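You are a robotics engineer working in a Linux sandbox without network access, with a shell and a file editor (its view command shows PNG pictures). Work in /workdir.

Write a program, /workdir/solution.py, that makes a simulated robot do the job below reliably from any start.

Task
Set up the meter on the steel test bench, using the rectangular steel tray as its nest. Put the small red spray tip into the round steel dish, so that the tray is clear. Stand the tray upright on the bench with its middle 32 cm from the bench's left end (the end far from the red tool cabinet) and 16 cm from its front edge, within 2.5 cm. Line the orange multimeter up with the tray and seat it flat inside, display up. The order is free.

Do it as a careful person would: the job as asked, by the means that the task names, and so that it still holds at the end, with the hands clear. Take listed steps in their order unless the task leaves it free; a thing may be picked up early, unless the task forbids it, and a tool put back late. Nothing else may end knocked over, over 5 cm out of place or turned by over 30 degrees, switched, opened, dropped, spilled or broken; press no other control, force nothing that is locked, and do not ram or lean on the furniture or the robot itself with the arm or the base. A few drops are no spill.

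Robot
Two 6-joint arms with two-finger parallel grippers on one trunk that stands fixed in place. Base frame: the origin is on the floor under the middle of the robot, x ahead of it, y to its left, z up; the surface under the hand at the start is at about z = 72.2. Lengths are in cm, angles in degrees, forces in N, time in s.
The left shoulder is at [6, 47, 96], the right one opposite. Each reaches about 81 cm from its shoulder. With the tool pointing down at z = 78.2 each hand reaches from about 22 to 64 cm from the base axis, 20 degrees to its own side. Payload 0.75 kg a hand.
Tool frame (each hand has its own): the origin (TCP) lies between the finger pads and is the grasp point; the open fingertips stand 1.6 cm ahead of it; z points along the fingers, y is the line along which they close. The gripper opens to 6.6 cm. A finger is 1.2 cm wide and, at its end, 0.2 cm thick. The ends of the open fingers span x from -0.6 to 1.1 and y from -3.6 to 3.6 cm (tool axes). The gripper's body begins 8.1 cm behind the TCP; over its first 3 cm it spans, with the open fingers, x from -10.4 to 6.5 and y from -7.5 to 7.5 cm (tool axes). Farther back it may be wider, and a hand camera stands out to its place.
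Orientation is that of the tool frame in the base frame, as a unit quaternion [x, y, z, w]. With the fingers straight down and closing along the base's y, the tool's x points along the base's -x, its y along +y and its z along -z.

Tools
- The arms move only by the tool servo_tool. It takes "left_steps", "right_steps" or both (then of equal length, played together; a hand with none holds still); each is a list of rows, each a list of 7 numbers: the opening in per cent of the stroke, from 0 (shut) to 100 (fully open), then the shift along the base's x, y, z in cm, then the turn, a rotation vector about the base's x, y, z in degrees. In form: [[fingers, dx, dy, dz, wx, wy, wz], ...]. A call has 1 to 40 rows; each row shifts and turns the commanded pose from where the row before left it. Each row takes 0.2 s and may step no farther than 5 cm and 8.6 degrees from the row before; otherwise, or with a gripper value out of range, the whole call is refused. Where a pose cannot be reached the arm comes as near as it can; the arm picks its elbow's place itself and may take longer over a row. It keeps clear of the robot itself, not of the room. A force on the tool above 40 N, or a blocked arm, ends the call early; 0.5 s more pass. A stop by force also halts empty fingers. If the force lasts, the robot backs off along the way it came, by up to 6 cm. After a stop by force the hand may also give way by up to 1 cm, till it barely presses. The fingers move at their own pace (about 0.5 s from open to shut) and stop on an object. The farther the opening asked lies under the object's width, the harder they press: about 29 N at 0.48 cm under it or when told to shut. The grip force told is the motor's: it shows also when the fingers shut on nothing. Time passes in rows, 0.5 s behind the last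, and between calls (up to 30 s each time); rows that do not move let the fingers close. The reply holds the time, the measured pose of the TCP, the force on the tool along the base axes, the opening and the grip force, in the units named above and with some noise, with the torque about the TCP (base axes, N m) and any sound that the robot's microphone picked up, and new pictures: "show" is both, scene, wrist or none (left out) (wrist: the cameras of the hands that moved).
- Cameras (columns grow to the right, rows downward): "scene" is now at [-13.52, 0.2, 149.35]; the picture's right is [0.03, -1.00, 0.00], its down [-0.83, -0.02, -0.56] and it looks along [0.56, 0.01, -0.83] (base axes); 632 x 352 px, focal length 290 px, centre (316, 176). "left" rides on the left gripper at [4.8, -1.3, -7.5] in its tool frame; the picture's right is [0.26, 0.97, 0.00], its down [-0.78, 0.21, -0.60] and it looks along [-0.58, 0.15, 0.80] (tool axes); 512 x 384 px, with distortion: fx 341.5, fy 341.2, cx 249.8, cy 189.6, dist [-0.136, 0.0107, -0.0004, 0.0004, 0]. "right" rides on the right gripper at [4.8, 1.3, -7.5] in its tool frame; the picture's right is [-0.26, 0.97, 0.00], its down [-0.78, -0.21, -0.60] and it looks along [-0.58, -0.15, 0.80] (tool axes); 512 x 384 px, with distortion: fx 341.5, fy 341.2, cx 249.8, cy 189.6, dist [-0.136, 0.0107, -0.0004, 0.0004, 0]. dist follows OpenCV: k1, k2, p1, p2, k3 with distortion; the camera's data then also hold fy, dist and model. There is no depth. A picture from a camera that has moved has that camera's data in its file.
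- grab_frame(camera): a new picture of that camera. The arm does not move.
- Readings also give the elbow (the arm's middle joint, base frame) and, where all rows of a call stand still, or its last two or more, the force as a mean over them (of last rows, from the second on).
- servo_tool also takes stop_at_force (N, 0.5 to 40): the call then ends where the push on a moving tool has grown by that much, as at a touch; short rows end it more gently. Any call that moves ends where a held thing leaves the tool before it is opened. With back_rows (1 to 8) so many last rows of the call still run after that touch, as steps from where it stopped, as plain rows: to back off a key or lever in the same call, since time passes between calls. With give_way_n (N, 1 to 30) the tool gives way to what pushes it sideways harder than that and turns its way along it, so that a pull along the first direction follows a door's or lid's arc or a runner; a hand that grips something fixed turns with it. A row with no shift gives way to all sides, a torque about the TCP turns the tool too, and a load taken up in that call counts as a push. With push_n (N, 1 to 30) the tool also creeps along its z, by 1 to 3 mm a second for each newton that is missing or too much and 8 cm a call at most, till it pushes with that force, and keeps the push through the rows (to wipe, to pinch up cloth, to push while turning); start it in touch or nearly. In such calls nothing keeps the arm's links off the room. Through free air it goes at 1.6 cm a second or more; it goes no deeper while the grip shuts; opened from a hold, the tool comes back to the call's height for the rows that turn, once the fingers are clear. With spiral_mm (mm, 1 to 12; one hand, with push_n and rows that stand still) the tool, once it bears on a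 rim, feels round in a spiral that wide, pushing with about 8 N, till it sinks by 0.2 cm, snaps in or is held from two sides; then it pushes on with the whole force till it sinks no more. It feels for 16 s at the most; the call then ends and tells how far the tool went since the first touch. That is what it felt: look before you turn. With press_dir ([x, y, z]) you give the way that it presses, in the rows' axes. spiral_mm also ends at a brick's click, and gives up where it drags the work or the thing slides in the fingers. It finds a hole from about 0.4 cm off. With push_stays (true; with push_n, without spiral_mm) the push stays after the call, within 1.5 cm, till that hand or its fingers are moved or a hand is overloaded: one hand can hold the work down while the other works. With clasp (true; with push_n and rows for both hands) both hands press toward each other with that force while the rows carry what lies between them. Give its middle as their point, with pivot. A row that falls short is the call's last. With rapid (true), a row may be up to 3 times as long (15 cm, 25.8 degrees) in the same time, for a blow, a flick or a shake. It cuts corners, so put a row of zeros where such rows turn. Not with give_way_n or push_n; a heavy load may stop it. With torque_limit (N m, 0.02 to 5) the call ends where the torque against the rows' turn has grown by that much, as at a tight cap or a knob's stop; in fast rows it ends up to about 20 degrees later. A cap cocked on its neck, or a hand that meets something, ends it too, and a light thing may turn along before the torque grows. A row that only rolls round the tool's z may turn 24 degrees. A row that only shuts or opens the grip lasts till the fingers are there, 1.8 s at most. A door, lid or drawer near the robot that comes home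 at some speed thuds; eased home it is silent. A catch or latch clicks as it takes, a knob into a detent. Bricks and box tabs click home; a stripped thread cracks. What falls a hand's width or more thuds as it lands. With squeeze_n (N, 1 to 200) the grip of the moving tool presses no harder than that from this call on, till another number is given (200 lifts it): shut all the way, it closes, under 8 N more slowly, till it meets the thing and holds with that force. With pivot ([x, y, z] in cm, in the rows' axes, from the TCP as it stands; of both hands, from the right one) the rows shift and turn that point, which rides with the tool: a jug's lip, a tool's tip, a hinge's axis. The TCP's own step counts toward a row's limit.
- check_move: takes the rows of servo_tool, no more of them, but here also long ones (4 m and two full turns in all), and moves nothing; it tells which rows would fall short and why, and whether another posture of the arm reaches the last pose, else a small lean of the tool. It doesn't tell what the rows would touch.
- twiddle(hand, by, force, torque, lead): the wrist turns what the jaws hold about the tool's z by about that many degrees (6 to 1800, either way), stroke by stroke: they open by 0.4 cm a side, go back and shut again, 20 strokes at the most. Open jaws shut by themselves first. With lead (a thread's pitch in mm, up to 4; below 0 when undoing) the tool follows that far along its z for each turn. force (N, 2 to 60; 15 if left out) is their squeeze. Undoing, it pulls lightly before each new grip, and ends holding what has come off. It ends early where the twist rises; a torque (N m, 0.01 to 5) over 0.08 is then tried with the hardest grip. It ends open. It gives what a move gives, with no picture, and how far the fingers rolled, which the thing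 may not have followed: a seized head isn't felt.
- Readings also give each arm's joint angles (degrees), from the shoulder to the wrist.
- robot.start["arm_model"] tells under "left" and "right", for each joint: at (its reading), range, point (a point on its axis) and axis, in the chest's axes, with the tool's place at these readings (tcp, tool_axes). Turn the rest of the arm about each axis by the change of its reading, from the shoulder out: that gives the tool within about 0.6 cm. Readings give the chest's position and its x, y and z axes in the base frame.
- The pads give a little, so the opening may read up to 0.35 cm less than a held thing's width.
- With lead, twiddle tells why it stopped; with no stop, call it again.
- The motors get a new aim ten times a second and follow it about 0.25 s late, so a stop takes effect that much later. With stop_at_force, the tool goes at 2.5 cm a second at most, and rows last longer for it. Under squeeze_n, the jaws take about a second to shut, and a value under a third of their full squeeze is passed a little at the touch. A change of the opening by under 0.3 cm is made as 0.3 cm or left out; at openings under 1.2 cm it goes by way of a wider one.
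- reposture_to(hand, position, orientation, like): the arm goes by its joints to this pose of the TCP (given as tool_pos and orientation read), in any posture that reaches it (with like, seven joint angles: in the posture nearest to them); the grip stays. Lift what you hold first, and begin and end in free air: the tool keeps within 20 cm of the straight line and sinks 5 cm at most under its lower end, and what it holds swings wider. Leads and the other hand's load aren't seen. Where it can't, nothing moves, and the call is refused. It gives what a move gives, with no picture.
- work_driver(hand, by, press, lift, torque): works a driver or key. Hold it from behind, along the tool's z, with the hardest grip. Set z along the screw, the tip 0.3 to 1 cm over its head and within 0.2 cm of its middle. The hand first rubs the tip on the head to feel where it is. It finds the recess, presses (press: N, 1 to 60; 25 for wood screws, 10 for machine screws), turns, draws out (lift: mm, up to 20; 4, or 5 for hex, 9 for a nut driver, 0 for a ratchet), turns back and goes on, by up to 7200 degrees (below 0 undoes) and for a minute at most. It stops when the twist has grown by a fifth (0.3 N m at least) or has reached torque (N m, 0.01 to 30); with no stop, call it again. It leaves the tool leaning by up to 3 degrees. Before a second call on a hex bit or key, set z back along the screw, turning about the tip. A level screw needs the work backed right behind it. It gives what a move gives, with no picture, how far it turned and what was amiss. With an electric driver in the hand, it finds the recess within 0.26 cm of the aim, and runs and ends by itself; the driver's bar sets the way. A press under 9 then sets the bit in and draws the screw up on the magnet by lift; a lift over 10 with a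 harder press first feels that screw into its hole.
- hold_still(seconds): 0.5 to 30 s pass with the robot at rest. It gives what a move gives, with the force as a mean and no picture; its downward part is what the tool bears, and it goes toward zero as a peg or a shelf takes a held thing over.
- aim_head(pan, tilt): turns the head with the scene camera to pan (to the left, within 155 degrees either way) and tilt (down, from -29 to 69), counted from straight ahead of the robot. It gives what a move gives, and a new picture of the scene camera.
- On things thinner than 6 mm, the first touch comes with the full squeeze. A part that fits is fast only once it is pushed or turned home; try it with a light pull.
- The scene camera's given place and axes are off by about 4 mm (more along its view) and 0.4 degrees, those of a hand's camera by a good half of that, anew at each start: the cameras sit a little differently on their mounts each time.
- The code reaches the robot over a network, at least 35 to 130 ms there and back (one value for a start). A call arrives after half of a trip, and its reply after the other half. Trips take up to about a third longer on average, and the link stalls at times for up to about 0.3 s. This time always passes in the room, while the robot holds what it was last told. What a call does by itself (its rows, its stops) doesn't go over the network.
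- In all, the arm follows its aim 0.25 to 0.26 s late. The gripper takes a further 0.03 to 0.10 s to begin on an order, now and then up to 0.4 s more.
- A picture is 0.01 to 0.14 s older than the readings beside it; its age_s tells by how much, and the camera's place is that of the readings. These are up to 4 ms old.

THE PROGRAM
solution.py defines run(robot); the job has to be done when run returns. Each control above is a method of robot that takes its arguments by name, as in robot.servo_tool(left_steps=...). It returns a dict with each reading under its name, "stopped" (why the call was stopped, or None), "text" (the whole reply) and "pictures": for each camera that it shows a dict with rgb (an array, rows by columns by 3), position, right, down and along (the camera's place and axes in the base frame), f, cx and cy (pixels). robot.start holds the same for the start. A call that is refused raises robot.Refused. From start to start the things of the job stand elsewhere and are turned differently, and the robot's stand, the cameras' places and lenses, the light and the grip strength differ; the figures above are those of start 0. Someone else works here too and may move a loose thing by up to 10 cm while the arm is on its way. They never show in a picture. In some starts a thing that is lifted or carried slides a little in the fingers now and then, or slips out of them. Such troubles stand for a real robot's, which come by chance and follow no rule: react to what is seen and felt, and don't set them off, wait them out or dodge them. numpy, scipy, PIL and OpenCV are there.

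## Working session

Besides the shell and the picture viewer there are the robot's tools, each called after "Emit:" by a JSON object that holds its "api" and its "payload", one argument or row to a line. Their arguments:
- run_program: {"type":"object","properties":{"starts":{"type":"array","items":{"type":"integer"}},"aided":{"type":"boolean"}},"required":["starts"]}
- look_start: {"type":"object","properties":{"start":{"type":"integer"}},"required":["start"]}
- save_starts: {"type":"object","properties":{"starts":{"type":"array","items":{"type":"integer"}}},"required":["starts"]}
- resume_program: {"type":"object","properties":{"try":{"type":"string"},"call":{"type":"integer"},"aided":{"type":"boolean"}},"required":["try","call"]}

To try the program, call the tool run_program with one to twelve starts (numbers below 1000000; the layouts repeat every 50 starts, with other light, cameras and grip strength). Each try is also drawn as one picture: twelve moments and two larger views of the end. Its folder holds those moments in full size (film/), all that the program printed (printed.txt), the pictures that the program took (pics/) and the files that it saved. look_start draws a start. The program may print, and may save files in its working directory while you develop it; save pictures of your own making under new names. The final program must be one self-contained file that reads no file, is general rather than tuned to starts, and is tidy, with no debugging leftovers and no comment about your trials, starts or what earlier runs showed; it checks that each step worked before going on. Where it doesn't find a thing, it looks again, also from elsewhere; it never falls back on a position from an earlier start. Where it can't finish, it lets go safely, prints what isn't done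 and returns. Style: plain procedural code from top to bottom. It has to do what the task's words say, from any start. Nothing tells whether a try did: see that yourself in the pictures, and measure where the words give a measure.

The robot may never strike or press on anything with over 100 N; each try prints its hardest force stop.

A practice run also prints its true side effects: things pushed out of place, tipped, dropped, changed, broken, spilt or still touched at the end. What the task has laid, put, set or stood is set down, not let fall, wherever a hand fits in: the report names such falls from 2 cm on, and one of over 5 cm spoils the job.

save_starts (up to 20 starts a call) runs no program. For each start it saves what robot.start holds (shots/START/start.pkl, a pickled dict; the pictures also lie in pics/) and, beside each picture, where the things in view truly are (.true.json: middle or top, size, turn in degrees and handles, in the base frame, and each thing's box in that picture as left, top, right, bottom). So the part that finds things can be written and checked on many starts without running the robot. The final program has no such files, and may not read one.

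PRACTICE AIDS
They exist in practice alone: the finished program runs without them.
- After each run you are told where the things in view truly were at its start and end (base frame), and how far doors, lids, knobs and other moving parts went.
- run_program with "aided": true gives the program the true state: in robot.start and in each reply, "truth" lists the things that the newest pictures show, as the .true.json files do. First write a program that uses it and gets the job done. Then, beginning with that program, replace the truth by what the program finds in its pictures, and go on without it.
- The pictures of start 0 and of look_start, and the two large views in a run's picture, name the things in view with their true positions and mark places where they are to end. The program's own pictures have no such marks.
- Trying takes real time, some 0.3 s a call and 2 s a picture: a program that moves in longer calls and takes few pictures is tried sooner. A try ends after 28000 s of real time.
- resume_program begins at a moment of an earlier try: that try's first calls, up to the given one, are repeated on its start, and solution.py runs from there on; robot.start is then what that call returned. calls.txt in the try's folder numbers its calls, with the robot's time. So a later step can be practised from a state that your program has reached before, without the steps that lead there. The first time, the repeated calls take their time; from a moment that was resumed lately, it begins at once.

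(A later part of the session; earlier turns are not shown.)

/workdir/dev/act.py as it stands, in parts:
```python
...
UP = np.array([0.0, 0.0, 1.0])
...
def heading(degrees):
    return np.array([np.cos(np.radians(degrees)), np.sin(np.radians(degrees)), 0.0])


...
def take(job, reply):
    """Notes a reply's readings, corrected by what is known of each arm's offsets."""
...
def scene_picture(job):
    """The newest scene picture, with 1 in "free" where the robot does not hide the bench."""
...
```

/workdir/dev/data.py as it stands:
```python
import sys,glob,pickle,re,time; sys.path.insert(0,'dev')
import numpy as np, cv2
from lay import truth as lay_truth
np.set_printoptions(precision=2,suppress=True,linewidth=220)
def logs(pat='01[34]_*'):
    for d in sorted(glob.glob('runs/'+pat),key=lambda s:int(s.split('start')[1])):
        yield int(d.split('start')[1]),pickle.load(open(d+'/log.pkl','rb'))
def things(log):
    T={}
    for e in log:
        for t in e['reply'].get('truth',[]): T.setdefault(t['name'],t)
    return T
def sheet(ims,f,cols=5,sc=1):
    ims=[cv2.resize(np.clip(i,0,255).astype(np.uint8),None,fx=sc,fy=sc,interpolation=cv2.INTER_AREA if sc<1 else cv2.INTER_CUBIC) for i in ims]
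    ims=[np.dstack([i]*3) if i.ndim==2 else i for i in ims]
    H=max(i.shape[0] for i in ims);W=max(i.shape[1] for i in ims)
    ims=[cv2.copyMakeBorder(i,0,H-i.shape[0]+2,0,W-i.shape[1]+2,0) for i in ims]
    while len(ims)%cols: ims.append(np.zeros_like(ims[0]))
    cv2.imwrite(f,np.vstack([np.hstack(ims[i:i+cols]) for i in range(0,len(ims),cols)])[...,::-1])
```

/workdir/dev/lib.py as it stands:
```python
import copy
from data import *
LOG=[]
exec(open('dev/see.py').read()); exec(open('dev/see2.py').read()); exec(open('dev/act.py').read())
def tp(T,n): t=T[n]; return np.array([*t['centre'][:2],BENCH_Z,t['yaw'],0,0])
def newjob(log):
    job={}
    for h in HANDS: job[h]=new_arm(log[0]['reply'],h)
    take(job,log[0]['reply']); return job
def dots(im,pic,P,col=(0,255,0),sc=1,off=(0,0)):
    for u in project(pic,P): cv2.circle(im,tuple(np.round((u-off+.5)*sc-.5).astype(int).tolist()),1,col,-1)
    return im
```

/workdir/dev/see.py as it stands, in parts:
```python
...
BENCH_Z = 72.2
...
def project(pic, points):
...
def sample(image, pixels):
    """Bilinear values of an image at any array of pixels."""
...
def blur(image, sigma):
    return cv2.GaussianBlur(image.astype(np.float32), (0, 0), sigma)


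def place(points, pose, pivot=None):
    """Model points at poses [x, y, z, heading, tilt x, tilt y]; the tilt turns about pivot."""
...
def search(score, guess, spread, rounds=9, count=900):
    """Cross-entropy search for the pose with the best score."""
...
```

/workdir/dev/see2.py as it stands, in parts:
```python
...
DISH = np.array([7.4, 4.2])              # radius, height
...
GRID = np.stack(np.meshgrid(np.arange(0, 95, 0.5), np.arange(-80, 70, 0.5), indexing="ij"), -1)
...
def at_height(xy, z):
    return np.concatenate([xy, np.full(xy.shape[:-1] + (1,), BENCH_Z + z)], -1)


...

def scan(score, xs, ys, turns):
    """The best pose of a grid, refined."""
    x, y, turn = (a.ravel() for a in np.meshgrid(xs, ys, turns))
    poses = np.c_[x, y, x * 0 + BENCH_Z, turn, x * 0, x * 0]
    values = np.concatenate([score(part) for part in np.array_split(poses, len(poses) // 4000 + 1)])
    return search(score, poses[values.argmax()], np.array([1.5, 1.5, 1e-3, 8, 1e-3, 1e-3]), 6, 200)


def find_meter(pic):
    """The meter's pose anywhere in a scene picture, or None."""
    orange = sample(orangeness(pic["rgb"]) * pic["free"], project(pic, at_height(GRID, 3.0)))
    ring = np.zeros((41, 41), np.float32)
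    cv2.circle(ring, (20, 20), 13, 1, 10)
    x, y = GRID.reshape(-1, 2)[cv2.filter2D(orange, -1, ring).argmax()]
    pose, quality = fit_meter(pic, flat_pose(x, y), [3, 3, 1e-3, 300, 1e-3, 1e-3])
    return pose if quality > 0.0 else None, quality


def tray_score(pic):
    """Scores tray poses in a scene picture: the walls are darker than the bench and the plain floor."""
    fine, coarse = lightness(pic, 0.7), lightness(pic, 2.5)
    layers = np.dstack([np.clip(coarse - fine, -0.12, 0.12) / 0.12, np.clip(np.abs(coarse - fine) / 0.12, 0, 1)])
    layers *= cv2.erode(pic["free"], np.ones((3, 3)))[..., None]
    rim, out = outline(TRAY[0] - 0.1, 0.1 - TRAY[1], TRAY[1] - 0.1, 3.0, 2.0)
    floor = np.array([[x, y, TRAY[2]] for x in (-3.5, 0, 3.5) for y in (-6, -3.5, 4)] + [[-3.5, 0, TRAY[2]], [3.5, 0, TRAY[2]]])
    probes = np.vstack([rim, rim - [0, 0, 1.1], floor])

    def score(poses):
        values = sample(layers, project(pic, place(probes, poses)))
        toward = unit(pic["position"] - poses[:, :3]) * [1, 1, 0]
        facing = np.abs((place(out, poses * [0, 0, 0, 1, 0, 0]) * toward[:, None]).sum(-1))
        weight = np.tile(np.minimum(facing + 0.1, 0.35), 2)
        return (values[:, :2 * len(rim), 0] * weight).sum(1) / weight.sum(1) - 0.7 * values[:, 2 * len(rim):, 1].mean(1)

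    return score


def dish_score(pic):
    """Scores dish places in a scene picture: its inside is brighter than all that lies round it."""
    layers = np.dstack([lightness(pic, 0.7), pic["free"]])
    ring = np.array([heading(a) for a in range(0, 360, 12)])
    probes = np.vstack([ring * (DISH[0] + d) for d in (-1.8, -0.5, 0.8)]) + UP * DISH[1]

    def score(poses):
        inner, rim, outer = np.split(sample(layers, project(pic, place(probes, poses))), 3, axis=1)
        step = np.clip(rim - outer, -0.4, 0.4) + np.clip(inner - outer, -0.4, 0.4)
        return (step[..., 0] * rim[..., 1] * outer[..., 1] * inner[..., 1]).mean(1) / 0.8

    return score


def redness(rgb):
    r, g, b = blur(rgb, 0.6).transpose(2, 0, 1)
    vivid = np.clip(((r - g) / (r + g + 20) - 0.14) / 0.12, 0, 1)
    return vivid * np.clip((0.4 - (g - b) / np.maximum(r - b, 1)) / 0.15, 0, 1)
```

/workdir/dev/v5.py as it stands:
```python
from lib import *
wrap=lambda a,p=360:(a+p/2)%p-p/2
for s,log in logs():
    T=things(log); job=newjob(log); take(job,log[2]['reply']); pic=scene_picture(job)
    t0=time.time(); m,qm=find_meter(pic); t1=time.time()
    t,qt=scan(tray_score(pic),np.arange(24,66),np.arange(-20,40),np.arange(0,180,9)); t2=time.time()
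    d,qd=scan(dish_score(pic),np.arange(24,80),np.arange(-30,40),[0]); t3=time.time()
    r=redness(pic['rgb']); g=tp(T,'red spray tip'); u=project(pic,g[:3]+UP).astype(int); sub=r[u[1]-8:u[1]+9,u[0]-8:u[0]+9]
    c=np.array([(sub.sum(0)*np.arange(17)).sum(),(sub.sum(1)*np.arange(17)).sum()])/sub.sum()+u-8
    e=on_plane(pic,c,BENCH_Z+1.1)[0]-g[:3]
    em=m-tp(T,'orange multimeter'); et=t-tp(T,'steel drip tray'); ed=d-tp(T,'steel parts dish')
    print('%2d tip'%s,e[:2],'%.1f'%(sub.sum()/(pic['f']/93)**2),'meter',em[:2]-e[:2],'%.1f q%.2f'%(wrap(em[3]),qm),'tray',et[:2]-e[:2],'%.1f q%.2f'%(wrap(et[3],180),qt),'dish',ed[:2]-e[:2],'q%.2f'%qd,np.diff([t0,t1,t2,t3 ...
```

View /workdir/viz/a.png

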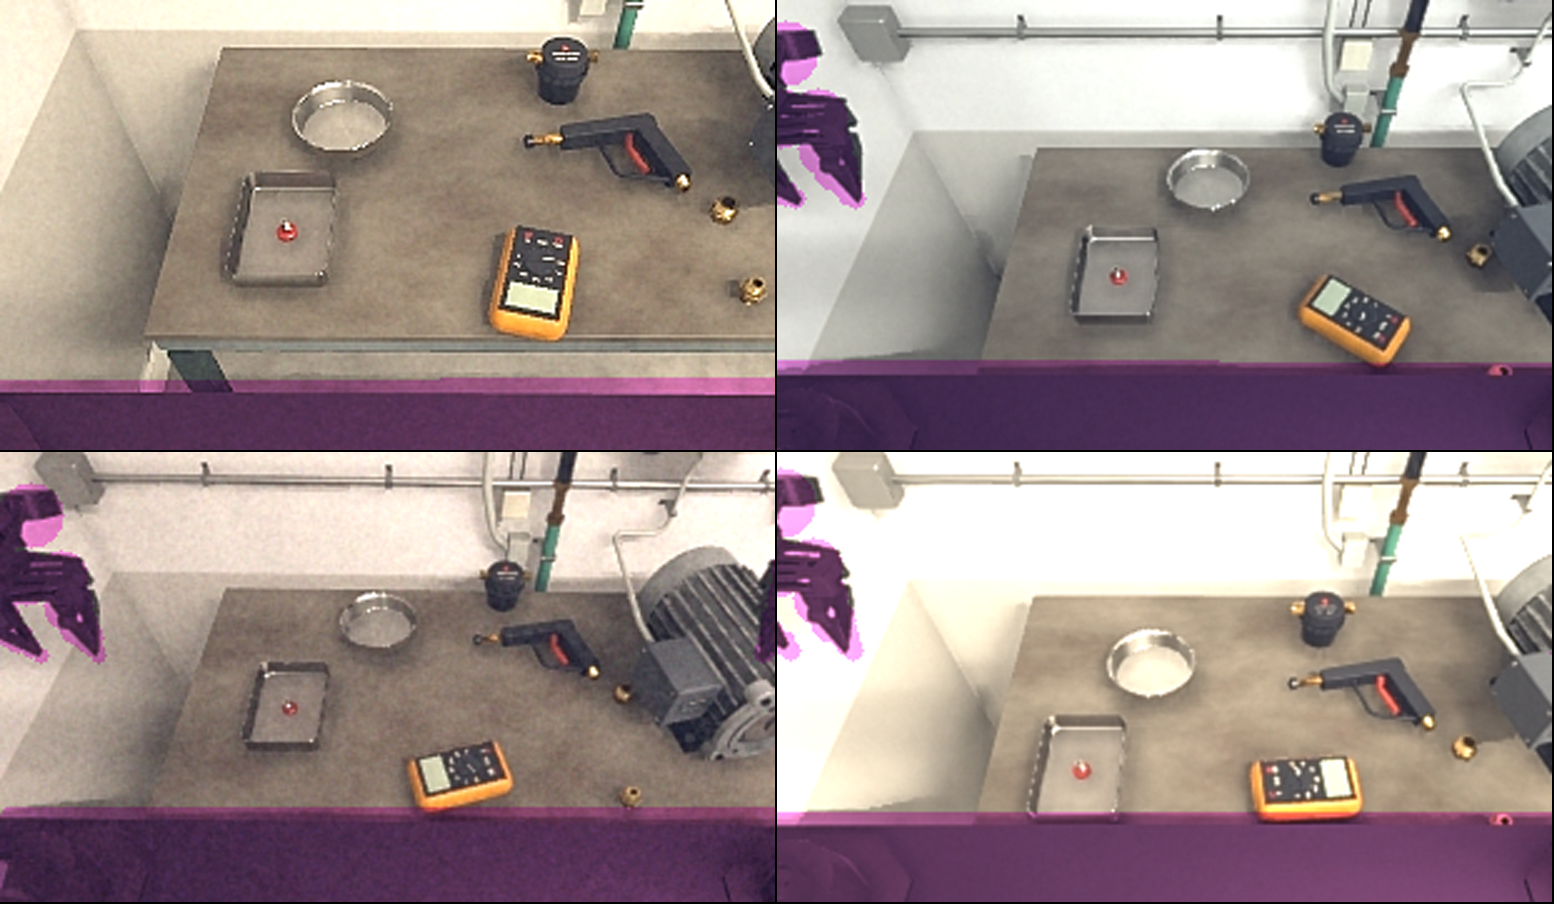

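```bash
cd /workdir; python3 - <<'EOF'
s=open('dev/see2.py').read()
a=s.index('def scan('); b=s.index('def find_meter')
s=s[:a]+'''def scan(score, xs, ys, turns):
    """The best pose near the best places of a grid, and its score."""
    x, y, turn = (a.ravel() for a in np.meshgrid(xs, ys, turns))
    poses = np.c_[x, y, x * 0 + BENCH_Z, turn, x * 0, x * 0]
    values = np.concatenate([score(part) for part in np.array_split(poses, len(poses) // 4000 + 1)])
    found = []
    for _ in range(6):
        best = poses[values.argmax()]
        values[np.linalg.norm(poses[:, :2] - best[:2], axis=1) < 3] = -9
        found.append(search(score, best, np.array([1.5, 1.5, 1e-3, 8, 1e-3, 1e-3]), 6, 200))
    return max(found, key=lambda f: f[1])


'''+s[b:]
s=s.replace("TRAY[1] - 0.1, 3.0, 2.0)","TRAY[1] - 0.1, 2.5, 2.0)").replace("rim - [0, 0, 1.1]","rim - [0, 0, 1.2]")
a=s.index('    probes = np.vstack([ring * (DISH'); b=s.index('def redness')
s=s[:a]+'''    probes = np.vstack([ring * (DISH[0] + d) for d in (-1.8, -0.5, 0.8, 2.6)]) + UP * DISH[1]

    def score(poses):
        light, free = sample(layers, project(pic, place(probes, poses))).reshape(-1, 4, len(ring), 2).T
        step = np.clip(light[:, :2] - light[:, 2:].max(1, keepdims=True), -0.1, 0.35).mean(1)
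        return (step * free.min(1)).mean(0) / 0.35

    return score


'''+s[b:]
open('dev/see2.py','w').write(s)
s=open('dev/v5.py').read()
s=s.replace("np.arange(24,66),np.arange(-20,40),np.arange(0,180,9)","np.arange(24,66,.8),np.arange(-20,40,.8),np.arange(0,180,7.5)").replace("BENCH_Z+1.1","BENCH_Z+0.4")
open('dev/v5.py','w').write(s)
EOF
python3 dev/v5.py
```

```text
 0 tip [0.39 0.12] 3.9 meter [-0.01  0.02] 0.4 q0.98 tray [ 0.04 -0.19] 0.6 q0.61 dish [ 0.15 -0.33] q0.57 [0.09 0.78 0.15]
 1 tip [0.91 0.95] 4.3 meter [-0.44 -0.23] -0.2 q1.00 tray [-0.78 -0.37] -1.9 q0.41 dish [0.24 0.01] q0.50 [0.08 0.78 0.13]
 2 tip [0.68 1.05] 3.8 meter [-0.04 -0.24] 0.1 q0.98 tray [ 0.25 -0.11] 0.3 q0.53 dish [0.37 0.  ] q0.50 [0.07 0.78 0.13]
 3 tip [0.23 0.1 ] 3.2 meter [-0.11 -0.06] -0.1 q1.00 tray [-0.07 -0.17] 0.5 q0.60 dish [0.08 0.18] q0.41 [0.07 0.76 0.13]
 4 tip [-0.04  0.44] 4.0 meter [0.01 0.  ] -0.2 q1.00 tray [-0.36 -0.17] 0.2 q0.55 dish [0.33 0.12] q0.56 [0.07 0.79 0.13]
 6 tip [ 0.28 -0.2 ] 3.0 meter [ 0.05 -0.11] -0.3 q1.00 tray [-0.16 -0.11] 1.1 q0.52 dish [0.15 0.18] q0.50 [0.07 0.77 0.12]
 7 tip [0.7  0.63] 2.6 meter [-0.68 -0.15] -1.0 q1.00 tray [ 0.02 -0.12] 0.2 q0.65 dish [ 14.75 -43.59] q0.39 [0.07 0.81 0.14]
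 9 tip [0.94 0.12] 3.5 meter [ 0.01 -0.16] 0.2 q1.00 tray [-0.45 -0.15] -1.0 q0.52 dish [0.46 0.23] q0.51 [0.07 0.86 0.14]
13 tip [0.58 0.43] 4.2 meter [-0.13 -0.03] 0.4 q1.00 tray [-0.08 -0.22] 1.6 q0.59 dish [0.19 0.28] q0.49 [0.07 0.73 0.13]
17 tip [0.47 0.42] 3.9 meter [ 0.17 -0.55] 0.5 q0.99 tray [ 0.26 -0.39] 1.0 q0.36 dish [ 0.79 -0.1 ] q0.56 [0.06 0.74 0.12]
19 tip [-0.07  0.11] 3.2 meter [ 0.04 -0.17] 0.2 q0.99 tray [-0.2  -0.39] 0.2 q0.54 dish [ 0.72 -0.12] q0.57 [0.06 0.8  0.13]
20 tip [1.02 0.2 ] 3.3 meter [-0.01 -0.05] -0.8 q0.97 tray [ 0.06 -0.12] 0.6 q0.45 dish [ 0.48 -0.34] q0.68 [0.07 0.78 0.13]
22 tip [-0.66 -0.46] 4.0 meter [-0.1   0.51] 0.4 q1.00 tray [-0.6  -0.04] -0.3 q0.66 dish [-0.45  0.34] q0.46 [0.07 0.77 0.13]
26 tip [0.06 0.48] 3.6 meter [-0.08  0.  ] 0.3 q0.98 tray [-0.33 -0.27] 1.5 q0.59 dish [0.06 0.14] q0.55 [0.07 0.78 0.12]
```

```bash
cd /workdir; cat >> dev/see2.py <<'EOF'


def bench_axes(turn):
    return np.array([heading(turn)[:2], heading(turn + 90)[:2]])


def find_bench(pic):
    """The bench's turn and how far out its back edge and left end lie, or None. Beyond them it is paler."""
    logs = blur(np.log(pic["rgb"] + 8.0), 0.7)
    layers = np.dstack([logs @ np.array([-1.2, 0.4, 1.8], np.float32), pic["free"]])
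    along, across = np.arange(28, 105, 0.5), np.arange(-15, 70, 0.25)
    best = (0, None)
    for turn in np.arange(-10, 10.1, 0.25):
        grid = np.stack(np.meshgrid(along, across, indexing="ij"), -1) @ bench_axes(turn)
        pale, free = np.moveaxis(sample(layers, project(pic, at_height(grid, 0))), -1, 0)
        back = (np.clip(pale[4:] - pale[:-4], -0.2, 0.2) * free[4:] * free[:-4])[:, :180].mean(1) / 0.2
        first = np.argmax(back > 0.75 * back.max())
        edge = first + back[first:first + 5].argmax()
        left = (np.clip(pale[:, 5:] - pale[:, :-5], -0.25, 0.25) * free[:, 5:] * free[:, :-5])[:max(edge, 9)].mean(0) / 0.25
        strength = left.max() * back[edge]
        if strength > best[0]:
            best = (strength, {"turn": turn, "back": along[edge + 2], "left": across[left.argmax() + 2] + 0.125})
    return best[1], best[0]
EOF
cat > dev/v7.py <<'EOF'
from lib import *
for s,log in logs():
    T=things(log); job=newjob(log); take(job,log[2]['reply']); pic=scene_picture(job)
    t0=time.time(); b,q=find_bench(pic); t1=time.time()
    g=np.array(T['the steel test bench']['top'][:2])-5
    m,_=find_meter(pic); e=(m-tp(T,'orange multimeter'))[:2]
    loc=bench_axes(b['turn'])@(g+e)
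    print(s,b['turn'],'%.2f %.2f q%.2f %.2fs'%(b['back']-loc[0],b['left']-loc[1],q,t1-t0))
EOF
python3 dev/v7.py
```

```text
0 5.25 1.33 -14.00 q0.64 0.18s
1 0.0 41.53 58.91 q0.78 0.17s
2 0.75 42.23 58.74 q0.51 0.15s
3 -0.25 41.93 58.43 q0.51 0.15s
4 0.25 40.50 58.35 q0.65 0.14s
6 -0.25 42.19 58.80 q0.57 0.14s
7 -3.0 42.35 33.73 q0.44 0.13s
9 0.5 41.01 58.54 q0.62 0.13s
13 0.0 42.05 58.23 q0.58 0.13s
17 0.5 41.32 59.28 q0.67 0.14s
19 0.0 41.04 58.69 q0.65 0.13s
20 0.25 40.96 58.65 q0.68 0.14s
22 -1.75 40.74 32.22 q0.47 0.14s
26 0.25 40.50 58.06 q0.71 0.14s
```

```bash
cd /workdir; cat > dev/v8.py <<'EOF'
from lib import *
ims=[]
for s,log in list(logs())[:12]:
    T=things(log); job=newjob(log); take(job,log[2]['reply']); pic=scene_picture(job)
    tv=sample(blur(np.log(pic['rgb']+8.),.7),project(pic,at_height(GRID,0)))
    ref=np.median(tv[56:120,110:220].reshape(-1,3),0); d=tv-ref
    L=d.mean(-1); c=d[...,2]-d[...,0]
    ims+= [(128+L*150)[::-1,::-1][:150],(128+c*600)[::-1,::-1][:150]]
sheet(ims,'viz/a.png',4,1.5)
EOF
python3 dev/v8.py
```

```text
(no output)
```

View /workdir/viz/a.png

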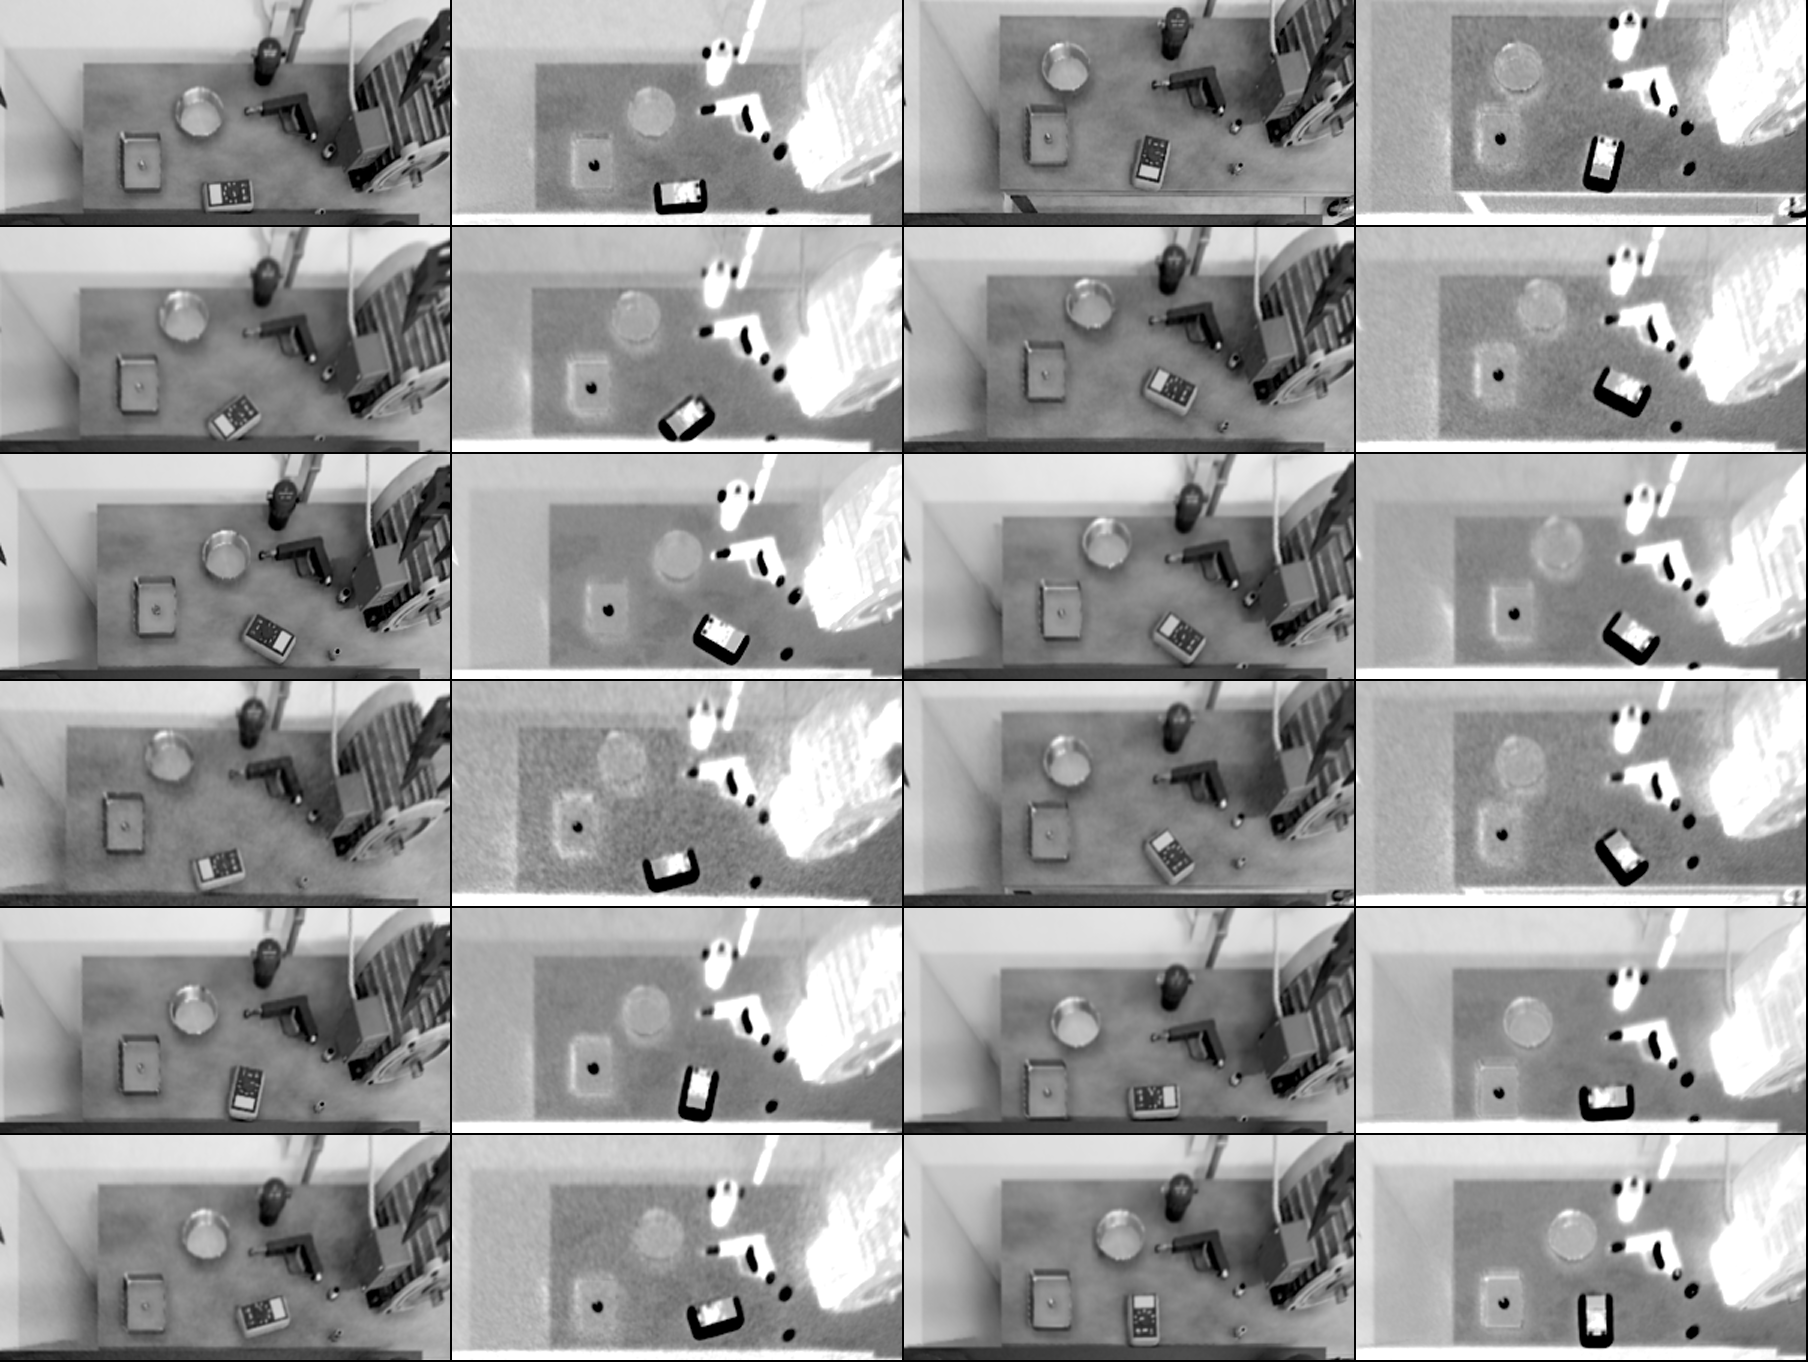

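```bash
cd /workdir; python3 - <<'EOF'
s=open('dev/see2.py').read()
a=s.index('def find_bench(')
s=s[:a]+'''def against_bench(pic):
    """How much lighter and how much bluer than the bench each pixel of a scene picture is."""
    logs = blur(np.log(pic["rgb"] + 8.0), 0.7)
    middle = sample(np.dstack([logs, pic["free"]]), project(pic, at_height(GRID[66:120, 110:210], 0)))
    logs -= np.median(middle[middle[..., 3] > 0.99][:, :3], axis=0)
    return logs.mean(2), logs[..., 2] - logs[..., 0]


def find_bench(pic):
    """The bench's turn and how far out its back edge and its left end lie, or None. Beyond them it is paler."""
    light, blue = against_bench(pic)
    layers = np.dstack([np.clip((light + 3 * blue) / 0.5, -0.5, 1), pic["free"]])
    along, across = np.arange(28, 105, 0.5), np.arange(-10, 70, 0.25)
    bench, best = None, 0.2
    for turn in np.arange(-10, 10.1, 0.25):
        grid = np.stack(np.meshgrid(along, across, indexing="ij"), -1) @ bench_axes(turn)
        pale, free = np.moveaxis(sample(layers, project(pic, at_height(grid, 0))), -1, 0)
        back = ((pale[4:] - pale[:-4]) * free[4:] * free[:-4])[:, :160].mean(1)
        edge = 40 + back[40:].argmax()
        left = ((pale[:, 5:] - pale[:, :-5]) * free[:, 5:] * free[:, :-5])[:edge].mean(0)
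        if left.max() * back[edge] > best:
            best = left.max() * back[edge]
            bench = {"turn": turn, "back": along[edge + 2], "left": across[left.argmax() + 2] + 0.125}
    return bench, best


def clutter_heights(pic, known):
    """Heights over the grid of all but the known things, each taken to be about as tall as it is wide."""
    light, blue = (sample(layer, project(pic, at_height(GRID, 1.0))) for layer in against_bench(pic))
    odd = ((np.abs(blue) > 0.16) | (light < -0.8)) & (sample(pic["free"], project(pic, at_height(GRID, 1.0))) > 0.9)
    odd = cv2.morphologyEx((odd & ~known).astype(np.uint8), cv2.MORPH_CLOSE, disc(0.5))
    heights = np.zeros(odd.shape, np.float32)
    for radius, height in ((0.5, 3.6), (3.5, 9.0), (7.0, 30.0)):
        heights[cv2.morphologyEx(odd, cv2.MORPH_OPEN, disc(radius)) > 0] = height
    return heights


def disc(radius):
    return cv2.getStructuringElement(cv2.MORPH_ELLIPSE, (int(4 * radius) + 1,) * 2)
'''
open('dev/see2.py','w').write(s)
EOF
cat >> dev/v7.py <<'EOF'
    H=clutter_heights(pic,np.zeros(GRID.shape[:2],bool))
    tv=sample(pic['rgb'],project(pic,at_height(GRID,0)))*1.3
    tv[H>0]=tv[H>0]*.5+np.array([[0,120,0],[120,120,0],[120,0,120]])[np.searchsorted([4,10],H[H>0])]
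    ims.append(tv[::-1,::-1][:160])
sheet(ims,'viz/a.png',4,1.5)
EOF
sed -i 's/^for s,log in logs/ims=[]\nfor s,log in logs/' dev/v7.py; python3 dev/v7.py
```

```text
0 -1.75 40.94 32.76 q0.38 0.14s
1 -1.5 41.69 32.92 q0.36 0.14s
2 0.25 41.82 32.21 q0.30 0.14s
3 -1.25 41.61 32.78 q0.29 0.14s
4 -1.5 41.18 32.72 q0.32 0.14s
6 -1.5 41.31 33.09 q0.25 0.13s
7 -1.25 41.83 32.84 q0.30 0.14s
9 -1.25 41.17 32.97 q0.30 0.13s
13 -1.25 41.28 32.66 q0.35 0.13s
17 -1.5 41.50 33.40 q0.36 0.13s
19 -2.0 41.23 33.15 q0.31 0.13s
20 -1.5 41.63 32.99 q0.33 0.13s
22 -0.5 40.39 31.25 q0.41 0.13s
26 -1.75 40.71 32.77 q0.35 0.13s
```

View /workdir/viz/a.png

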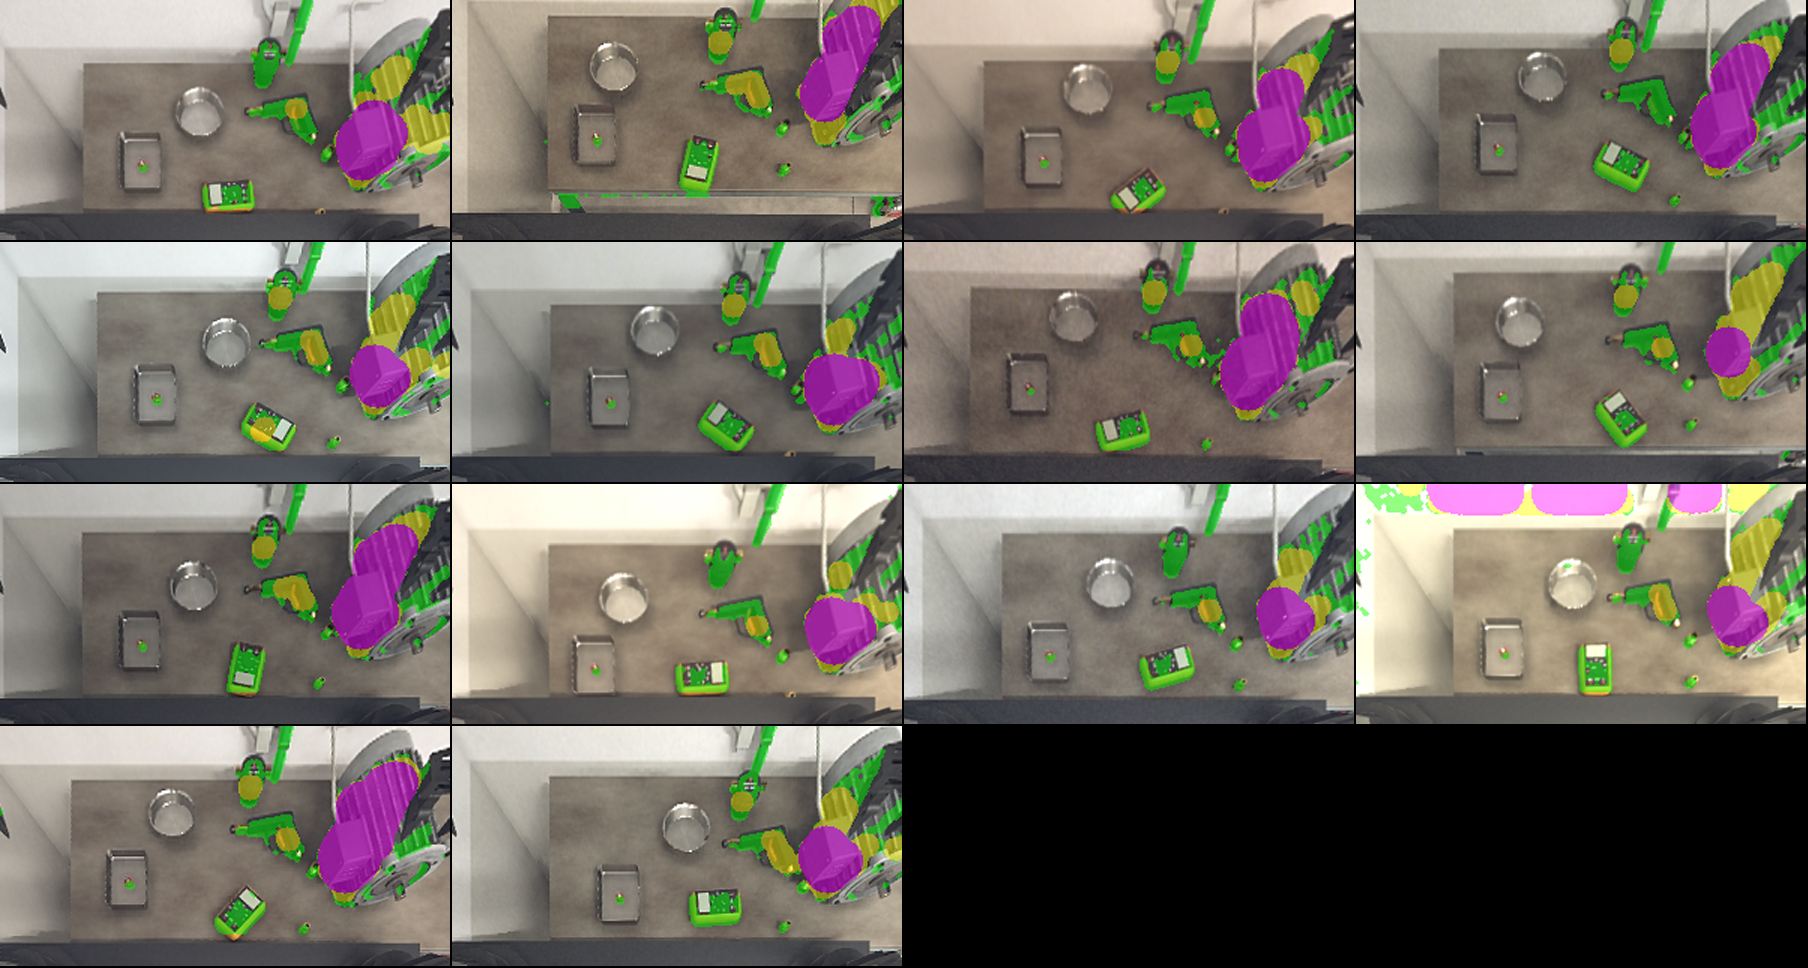

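```bash
cd /workdir; python3 - <<'EOF'
s=open('dev/see2.py').read()
a=s.index('    along, across = np.arange(28'); b=s.index('def disc')
s=s[:a]+'''    along, across = np.arange(28, 105, 0.25), np.arange(-10, 70, 0.25)
    bench, best = None, 0.02
    for turn in np.arange(-10, 10.1, 0.25):
        grid = np.stack(np.meshgrid(along, across, indexing="ij"), -1) @ bench_axes(turn)
        pale, free = np.moveaxis(sample(layers, project(pic, at_height(grid, 0))), -1, 0)
        back = ((pale[2:] - pale[:-2]) * free[2:] * free[:-2])[:, :160].mean(1)
        edge = 80 + back[80:].argmax()
        left = ((pale[:, 2:] - pale[:, :-2]) * free[:, 2:] * free[:, :-2])[:edge].mean(0)
        if left.max() * back[edge] > best:
            best = left.max() * back[edge]
            bench = {"turn": turn, "back": along[edge + 1], "left": across[left.argmax() + 1]}
    return bench, best


def clutter_heights(pic, known):
    """Heights over the grid of all but the known things, each taken to be about as tall as it is wide."""
    light, blue, free = np.moveaxis(sample(np.dstack([*against_bench(pic), pic["free"]]), project(pic, at_height(GRID, 1.0))), -1, 0)
    counted = (free > 0.9) & ~known
    dark = (((blue > 0.16) & (light < 0.5)) & counted).astype(np.uint8)
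    heights = cv2.morphologyEx(dark | ((blue < -0.16) & counted), cv2.MORPH_OPEN, disc(0.5)) * np.float32(3.6)
    heights[cv2.morphologyEx(dark, cv2.MORPH_OPEN, disc(3)) > 0] = 9
    heights[cv2.dilate(cv2.morphologyEx(dark, cv2.MORPH_OPEN, disc(5.5)), disc(3)) > 0] = 30
    return heights


'''+s[b:]
open('dev/see2.py','w').write(s)
EOF
python3 dev/v7.py
```

```text
0 -0.75 41.26 32.19 q0.09 0.31s
1 -0.75 41.86 32.66 q0.12 0.43s
2 1.0 41.93 31.76 q0.07 0.47s
3 0.75 41.50 31.45 q0.07 0.31s
4 -0.75 40.85 32.33 q0.09 0.45s
6 -0.5 41.46 32.78 q0.06 0.29s
7 -1.25 42.08 32.97 q0.07 0.41s
9 -0.5 41.59 32.66 q0.06 0.42s
13 -0.5 41.14 32.28 q0.08 0.46s
17 -0.5 41.66 33.09 q0.08 0.46s
19 -1.0 41.13 32.67 q0.06 0.43s
20 -1.0 41.33 32.69 q0.07 0.46s
22 0.25 40.45 30.85 q0.12 0.32s
26 -0.75 40.85 32.29 q0.10 0.45s
```

View /workdir/viz/a.png

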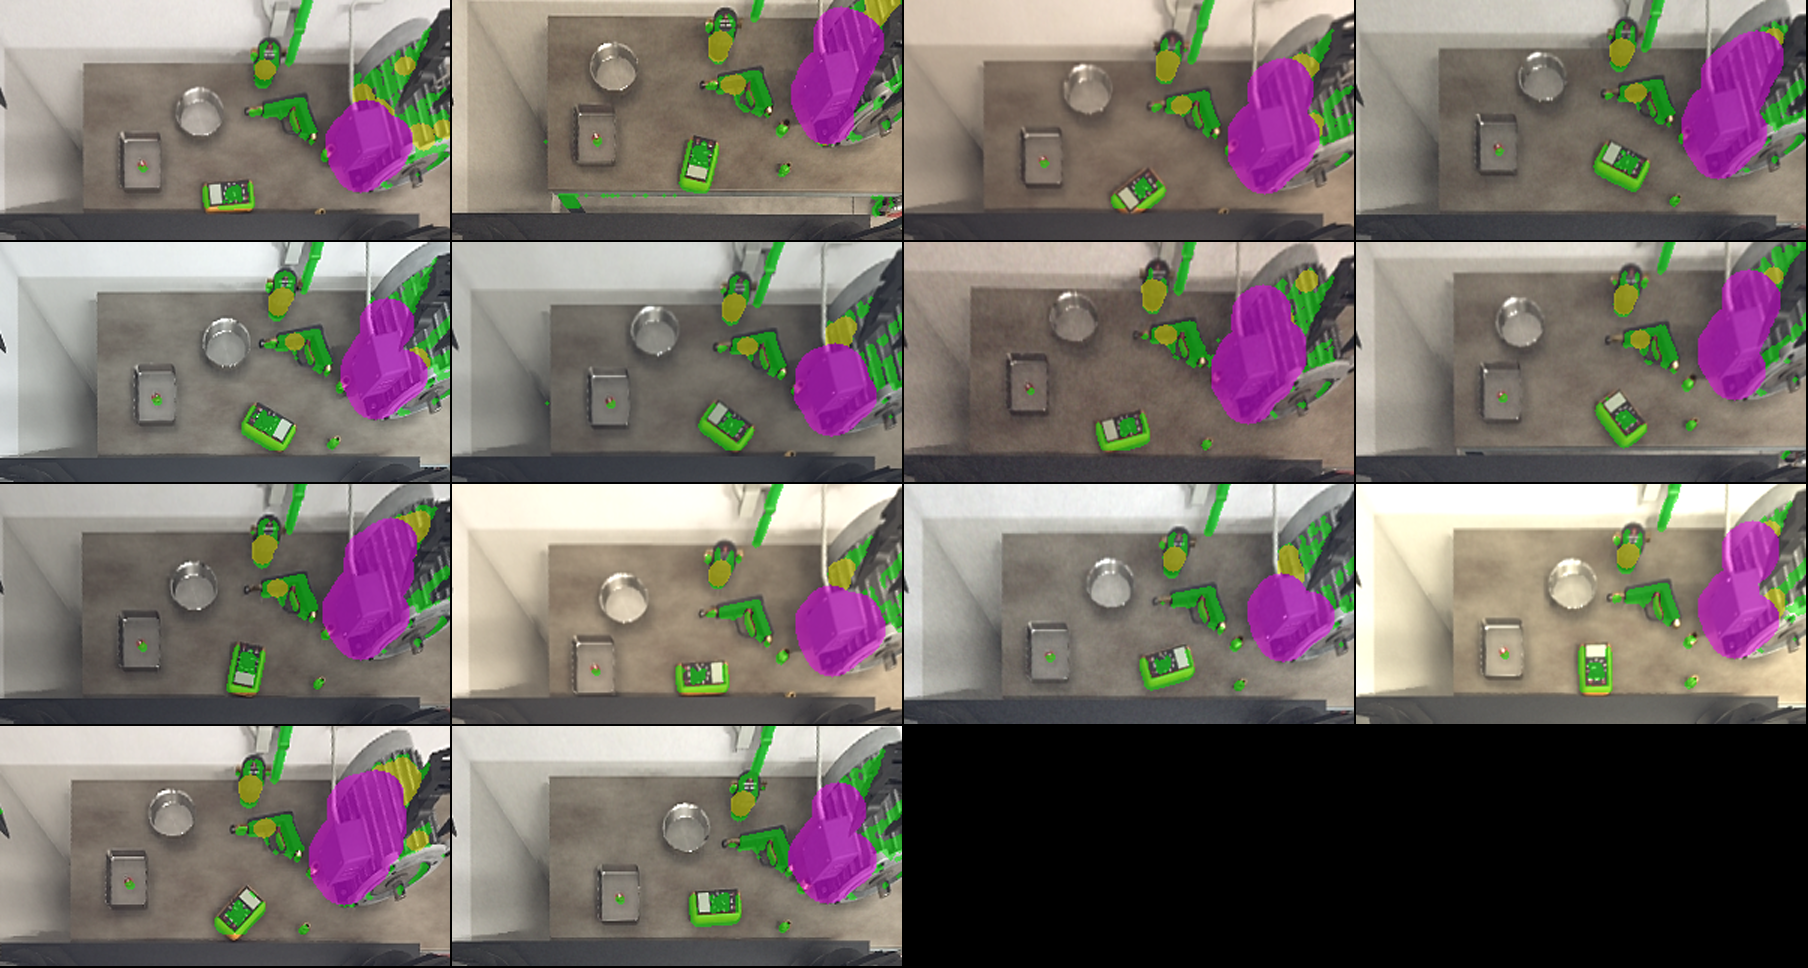

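```bash
cd /workdir; python3 - <<'EOF'
s=open('dev/see2.py').read()
a=s.index('def find_bench('); b=s.index('def clutter_heights')
s=s[:a]+'''def find_bench(pic):
    """The bench's turn and how far out its back edge and its left end lie, or None. Beyond them it is paler."""
    light, blue = against_bench(pic)
    layers = np.dstack([light + 2 * blue, pic["free"]])

    def steps(view):
        pale, free = view[..., 0], view[..., 1]
        inside = np.clip((0.55 - np.abs(pale[:-7])) / 0.3, 0, 1) * free[:-7] * free[7:]
        return (np.clip(pale[7:] - pale[5:-2], -0.4, 0.4) * inside).mean(1)

    along, across = np.arange(28, 105, 0.25), np.arange(-10, 70, 0.25)
    bench, best = None, 0.005
    for turn in np.arange(-10, 10.1, 0.25):
        grid = np.stack(np.meshgrid(along, across, indexing="ij"), -1) @ bench_axes(turn)
        view = sample(layers, project(pic, at_height(grid, 0)))
        back = steps(view[:, :160])
        edge = 80 + back[80:].argmax()
        left = steps(view[:edge].transpose(1, 0, 2))
        if left.max() * back[edge] > best:
            best = left.max() * back[edge]
            bench = {"turn": turn, "back": along[edge + 6], "left": across[left.argmax() + 6]}
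    return bench, best


'''+s[b:]
open('dev/see2.py','w').write(s)
s=open('dev/v7.py').read()
s=s.replace("q%.2f","q%.3f").replace("    loc=","    t,_=search(tray_score(pic),tp(T,'steel drip tray'),np.array([1.5, 1.5, 1e-3, 8, 1e-3, 1e-3])); e=(e+(t-tp(T,'steel drip tray'))[:2]+[.2,.15])/2\n    loc=")
open('dev/v7.py','w').write(s)
EOF
python3 dev/v7.py
```

```text
0 -1.0 41.17 32.54 q0.018 0.86s
1 -0.75 41.85 32.67 q0.028 0.66s
2 1.0 41.68 31.63 q0.010 0.76s
3 1.25 41.58 31.26 q0.011 0.43s
4 -0.75 41.18 32.61 q0.017 0.64s
6 -0.75 41.40 32.82 q0.010 0.78s
7 -1.5 41.79 32.97 q0.010 0.64s
9 -1.0 41.79 32.72 q0.011 0.83s
13 -0.75 41.08 32.62 q0.015 0.62s
17 -1.25 41.82 33.26 q0.014 0.84s
19 -1.75 41.41 32.94 q0.011 0.50s
20 -1.5 41.50 33.09 q0.014 0.66s
22 0.25 40.38 31.08 q0.022 0.43s
26 -1.0 40.80 32.45 q0.019 0.70s
```

```bash
cd /workdir; cat > dev/v9.py <<'EOF'
from lib import *
for s,log in list(logs())[:8]:
    T=things(log); job=newjob(log); take(job,log[2]['reply']); pic=scene_picture(job)
    g=np.array(T['the steel test bench']['top'][:2])-5
    light,blue=against_bench(pic); pale=light+2*blue
    ys=np.arange(29,35,.05); o=[]
    for x0 in range(-4,40,6):
        P=np.stack(np.broadcast_arrays(g[0]+x0+np.arange(0,5,.25)[:,None],g[1]+ys[None],BENCH_Z),-1)
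        p=np.convolve(np.gradient(sample(pale,project(pic,P)).mean(0)),np.ones(11),'same'); o.append(ys[p.argmax()])
    xs=np.arange(38,46,.05); o2=[]
    for y0 in range(-20,28,6):
        P=np.stack(np.broadcast_arrays(g[0]+xs[None],g[1]+y0+np.arange(0,5,.25)[:,None],BENCH_Z),-1)
        p=np.convolve(np.gradient(sample(pale,project(pic,P)).mean(0)),np.ones(11),'same'); o2.append(xs[p.argmax()])
    print(s,np.array(o),np.array(o2))
EOF
python3 dev/v9.py
```

```text
0 [32.4  32.95 32.8  31.25 32.   31.95 32.   31.95] [41.8  41.8  41.75 41.75 41.75 41.75 41.7  41.7 ]
1 [33.65 33.65 32.25 33.   32.95 32.9  32.95 32.85] [42.45 42.35 42.4  42.4  42.45 42.5  42.4  42.45]
2 [33.6  34.   34.4  32.85 33.15 33.25 33.2  33.2 ] [42.6  42.5  42.45 42.6  42.55 42.45 42.6  42.55]
3 [31.3  33.   33.   31.85 32.1  32.1  32.1  32.1 ] [41.55 41.7  41.65 41.6  41.6  41.55 41.5  41.65]
4 [33.   33.15 31.55 32.45 32.4  32.4  32.45 32.4 ] [41. 41. 41. 41. 41. 41. 41. 41.]
6 [32.55 32.8  32.9  32.2  31.95 31.9  32.   31.9 ] [42.   41.85 42.   39.05 41.85 41.95 41.8  41.9 ]
7 [33.4  33.6  33.65 32.95 32.55 32.65 32.65 32.55] [41.6  42.25 42.1  39.   42.25 42.3  42.25 42.1 ]
9 [31.25 33.15 31.2  32.1  32.1  32.2  32.25 32.25] [42.45 42.6  42.45 42.6  42.6  42.65 42.45 42.45]
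```

```bash
cd /workdir; python3 - <<'EOF'
s=open('dev/see2.py').read()
a=s.index('    def steps(view)'); b=s.index('def clutter_heights')
s=s[:a]+'''    def steps(turn, along, across, axis):
        grid = np.stack(np.meshgrid(along, across, indexing="ij"), -1) @ bench_axes(turn)
        pale, free = np.moveaxis(sample(layers, project(pic, at_height(grid, 0))), (2, axis), (0, 1))
        inside = np.clip((0.6 - np.abs(pale[:-7])) / 0.3, 0, 1) * free[:-7] * free[7:]
        return (np.clip(pale[7:] - pale[5:-2], -0.5, 0.5) * inside).mean(1)

    along, across, turns = np.arange(50, 105, 0.25), np.arange(-10, 70, 0.25), np.arange(-10, 10.1, 0.25)
    backs = np.array([steps(turn, along, across[:160], 0) for turn in turns])
    k, edge = np.unravel_index(backs.argmax(), backs.shape)
    lefts = steps(turns[k], along[edge + 6] - np.arange(2, 26, 0.5), across, 1)
    if min(backs.max(), lefts.max()) < 0.06:
        return None
    return {"turn": turns[k], "back": along[edge + 6], "left": across[lefts.argmax() + 6],"q":(backs.max(),lefts.max())}


'''+s[b:]
open('dev/see2.py','w').write(s)
s=open('dev/v7.py').read()
s=s.replace("b,q=find_bench(pic)","b=find_bench(pic); q=min(b['q'])")
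open('dev/v7.py','w').write(s)
EOF
python3 dev/v7.py
```

```text
0 0.0 41.23 31.86 q0.187 0.28s
1 0.0 42.02 32.29 q0.202 0.30s
2 -0.25 41.67 32.41 q0.137 0.27s
3 0.5 41.45 31.77 q0.149 0.29s
4 0.0 41.11 32.09 q0.163 0.26s
6 0.25 41.57 32.13 q0.123 0.26s
7 0.5 41.74 31.77 q0.130 0.13s
9 0.0 41.70 32.22 q0.145 0.13s
13 -0.25 40.98 32.20 q0.170 0.13s
17 -0.25 41.47 32.58 q0.142 0.13s
19 0.25 41.22 31.98 q0.137 0.30s
20 0.75 41.54 31.84 q0.159 0.12s
22 0.25 40.38 31.08 q0.198 0.12s
26 0.0 40.95 31.85 q0.168 0.15s
```

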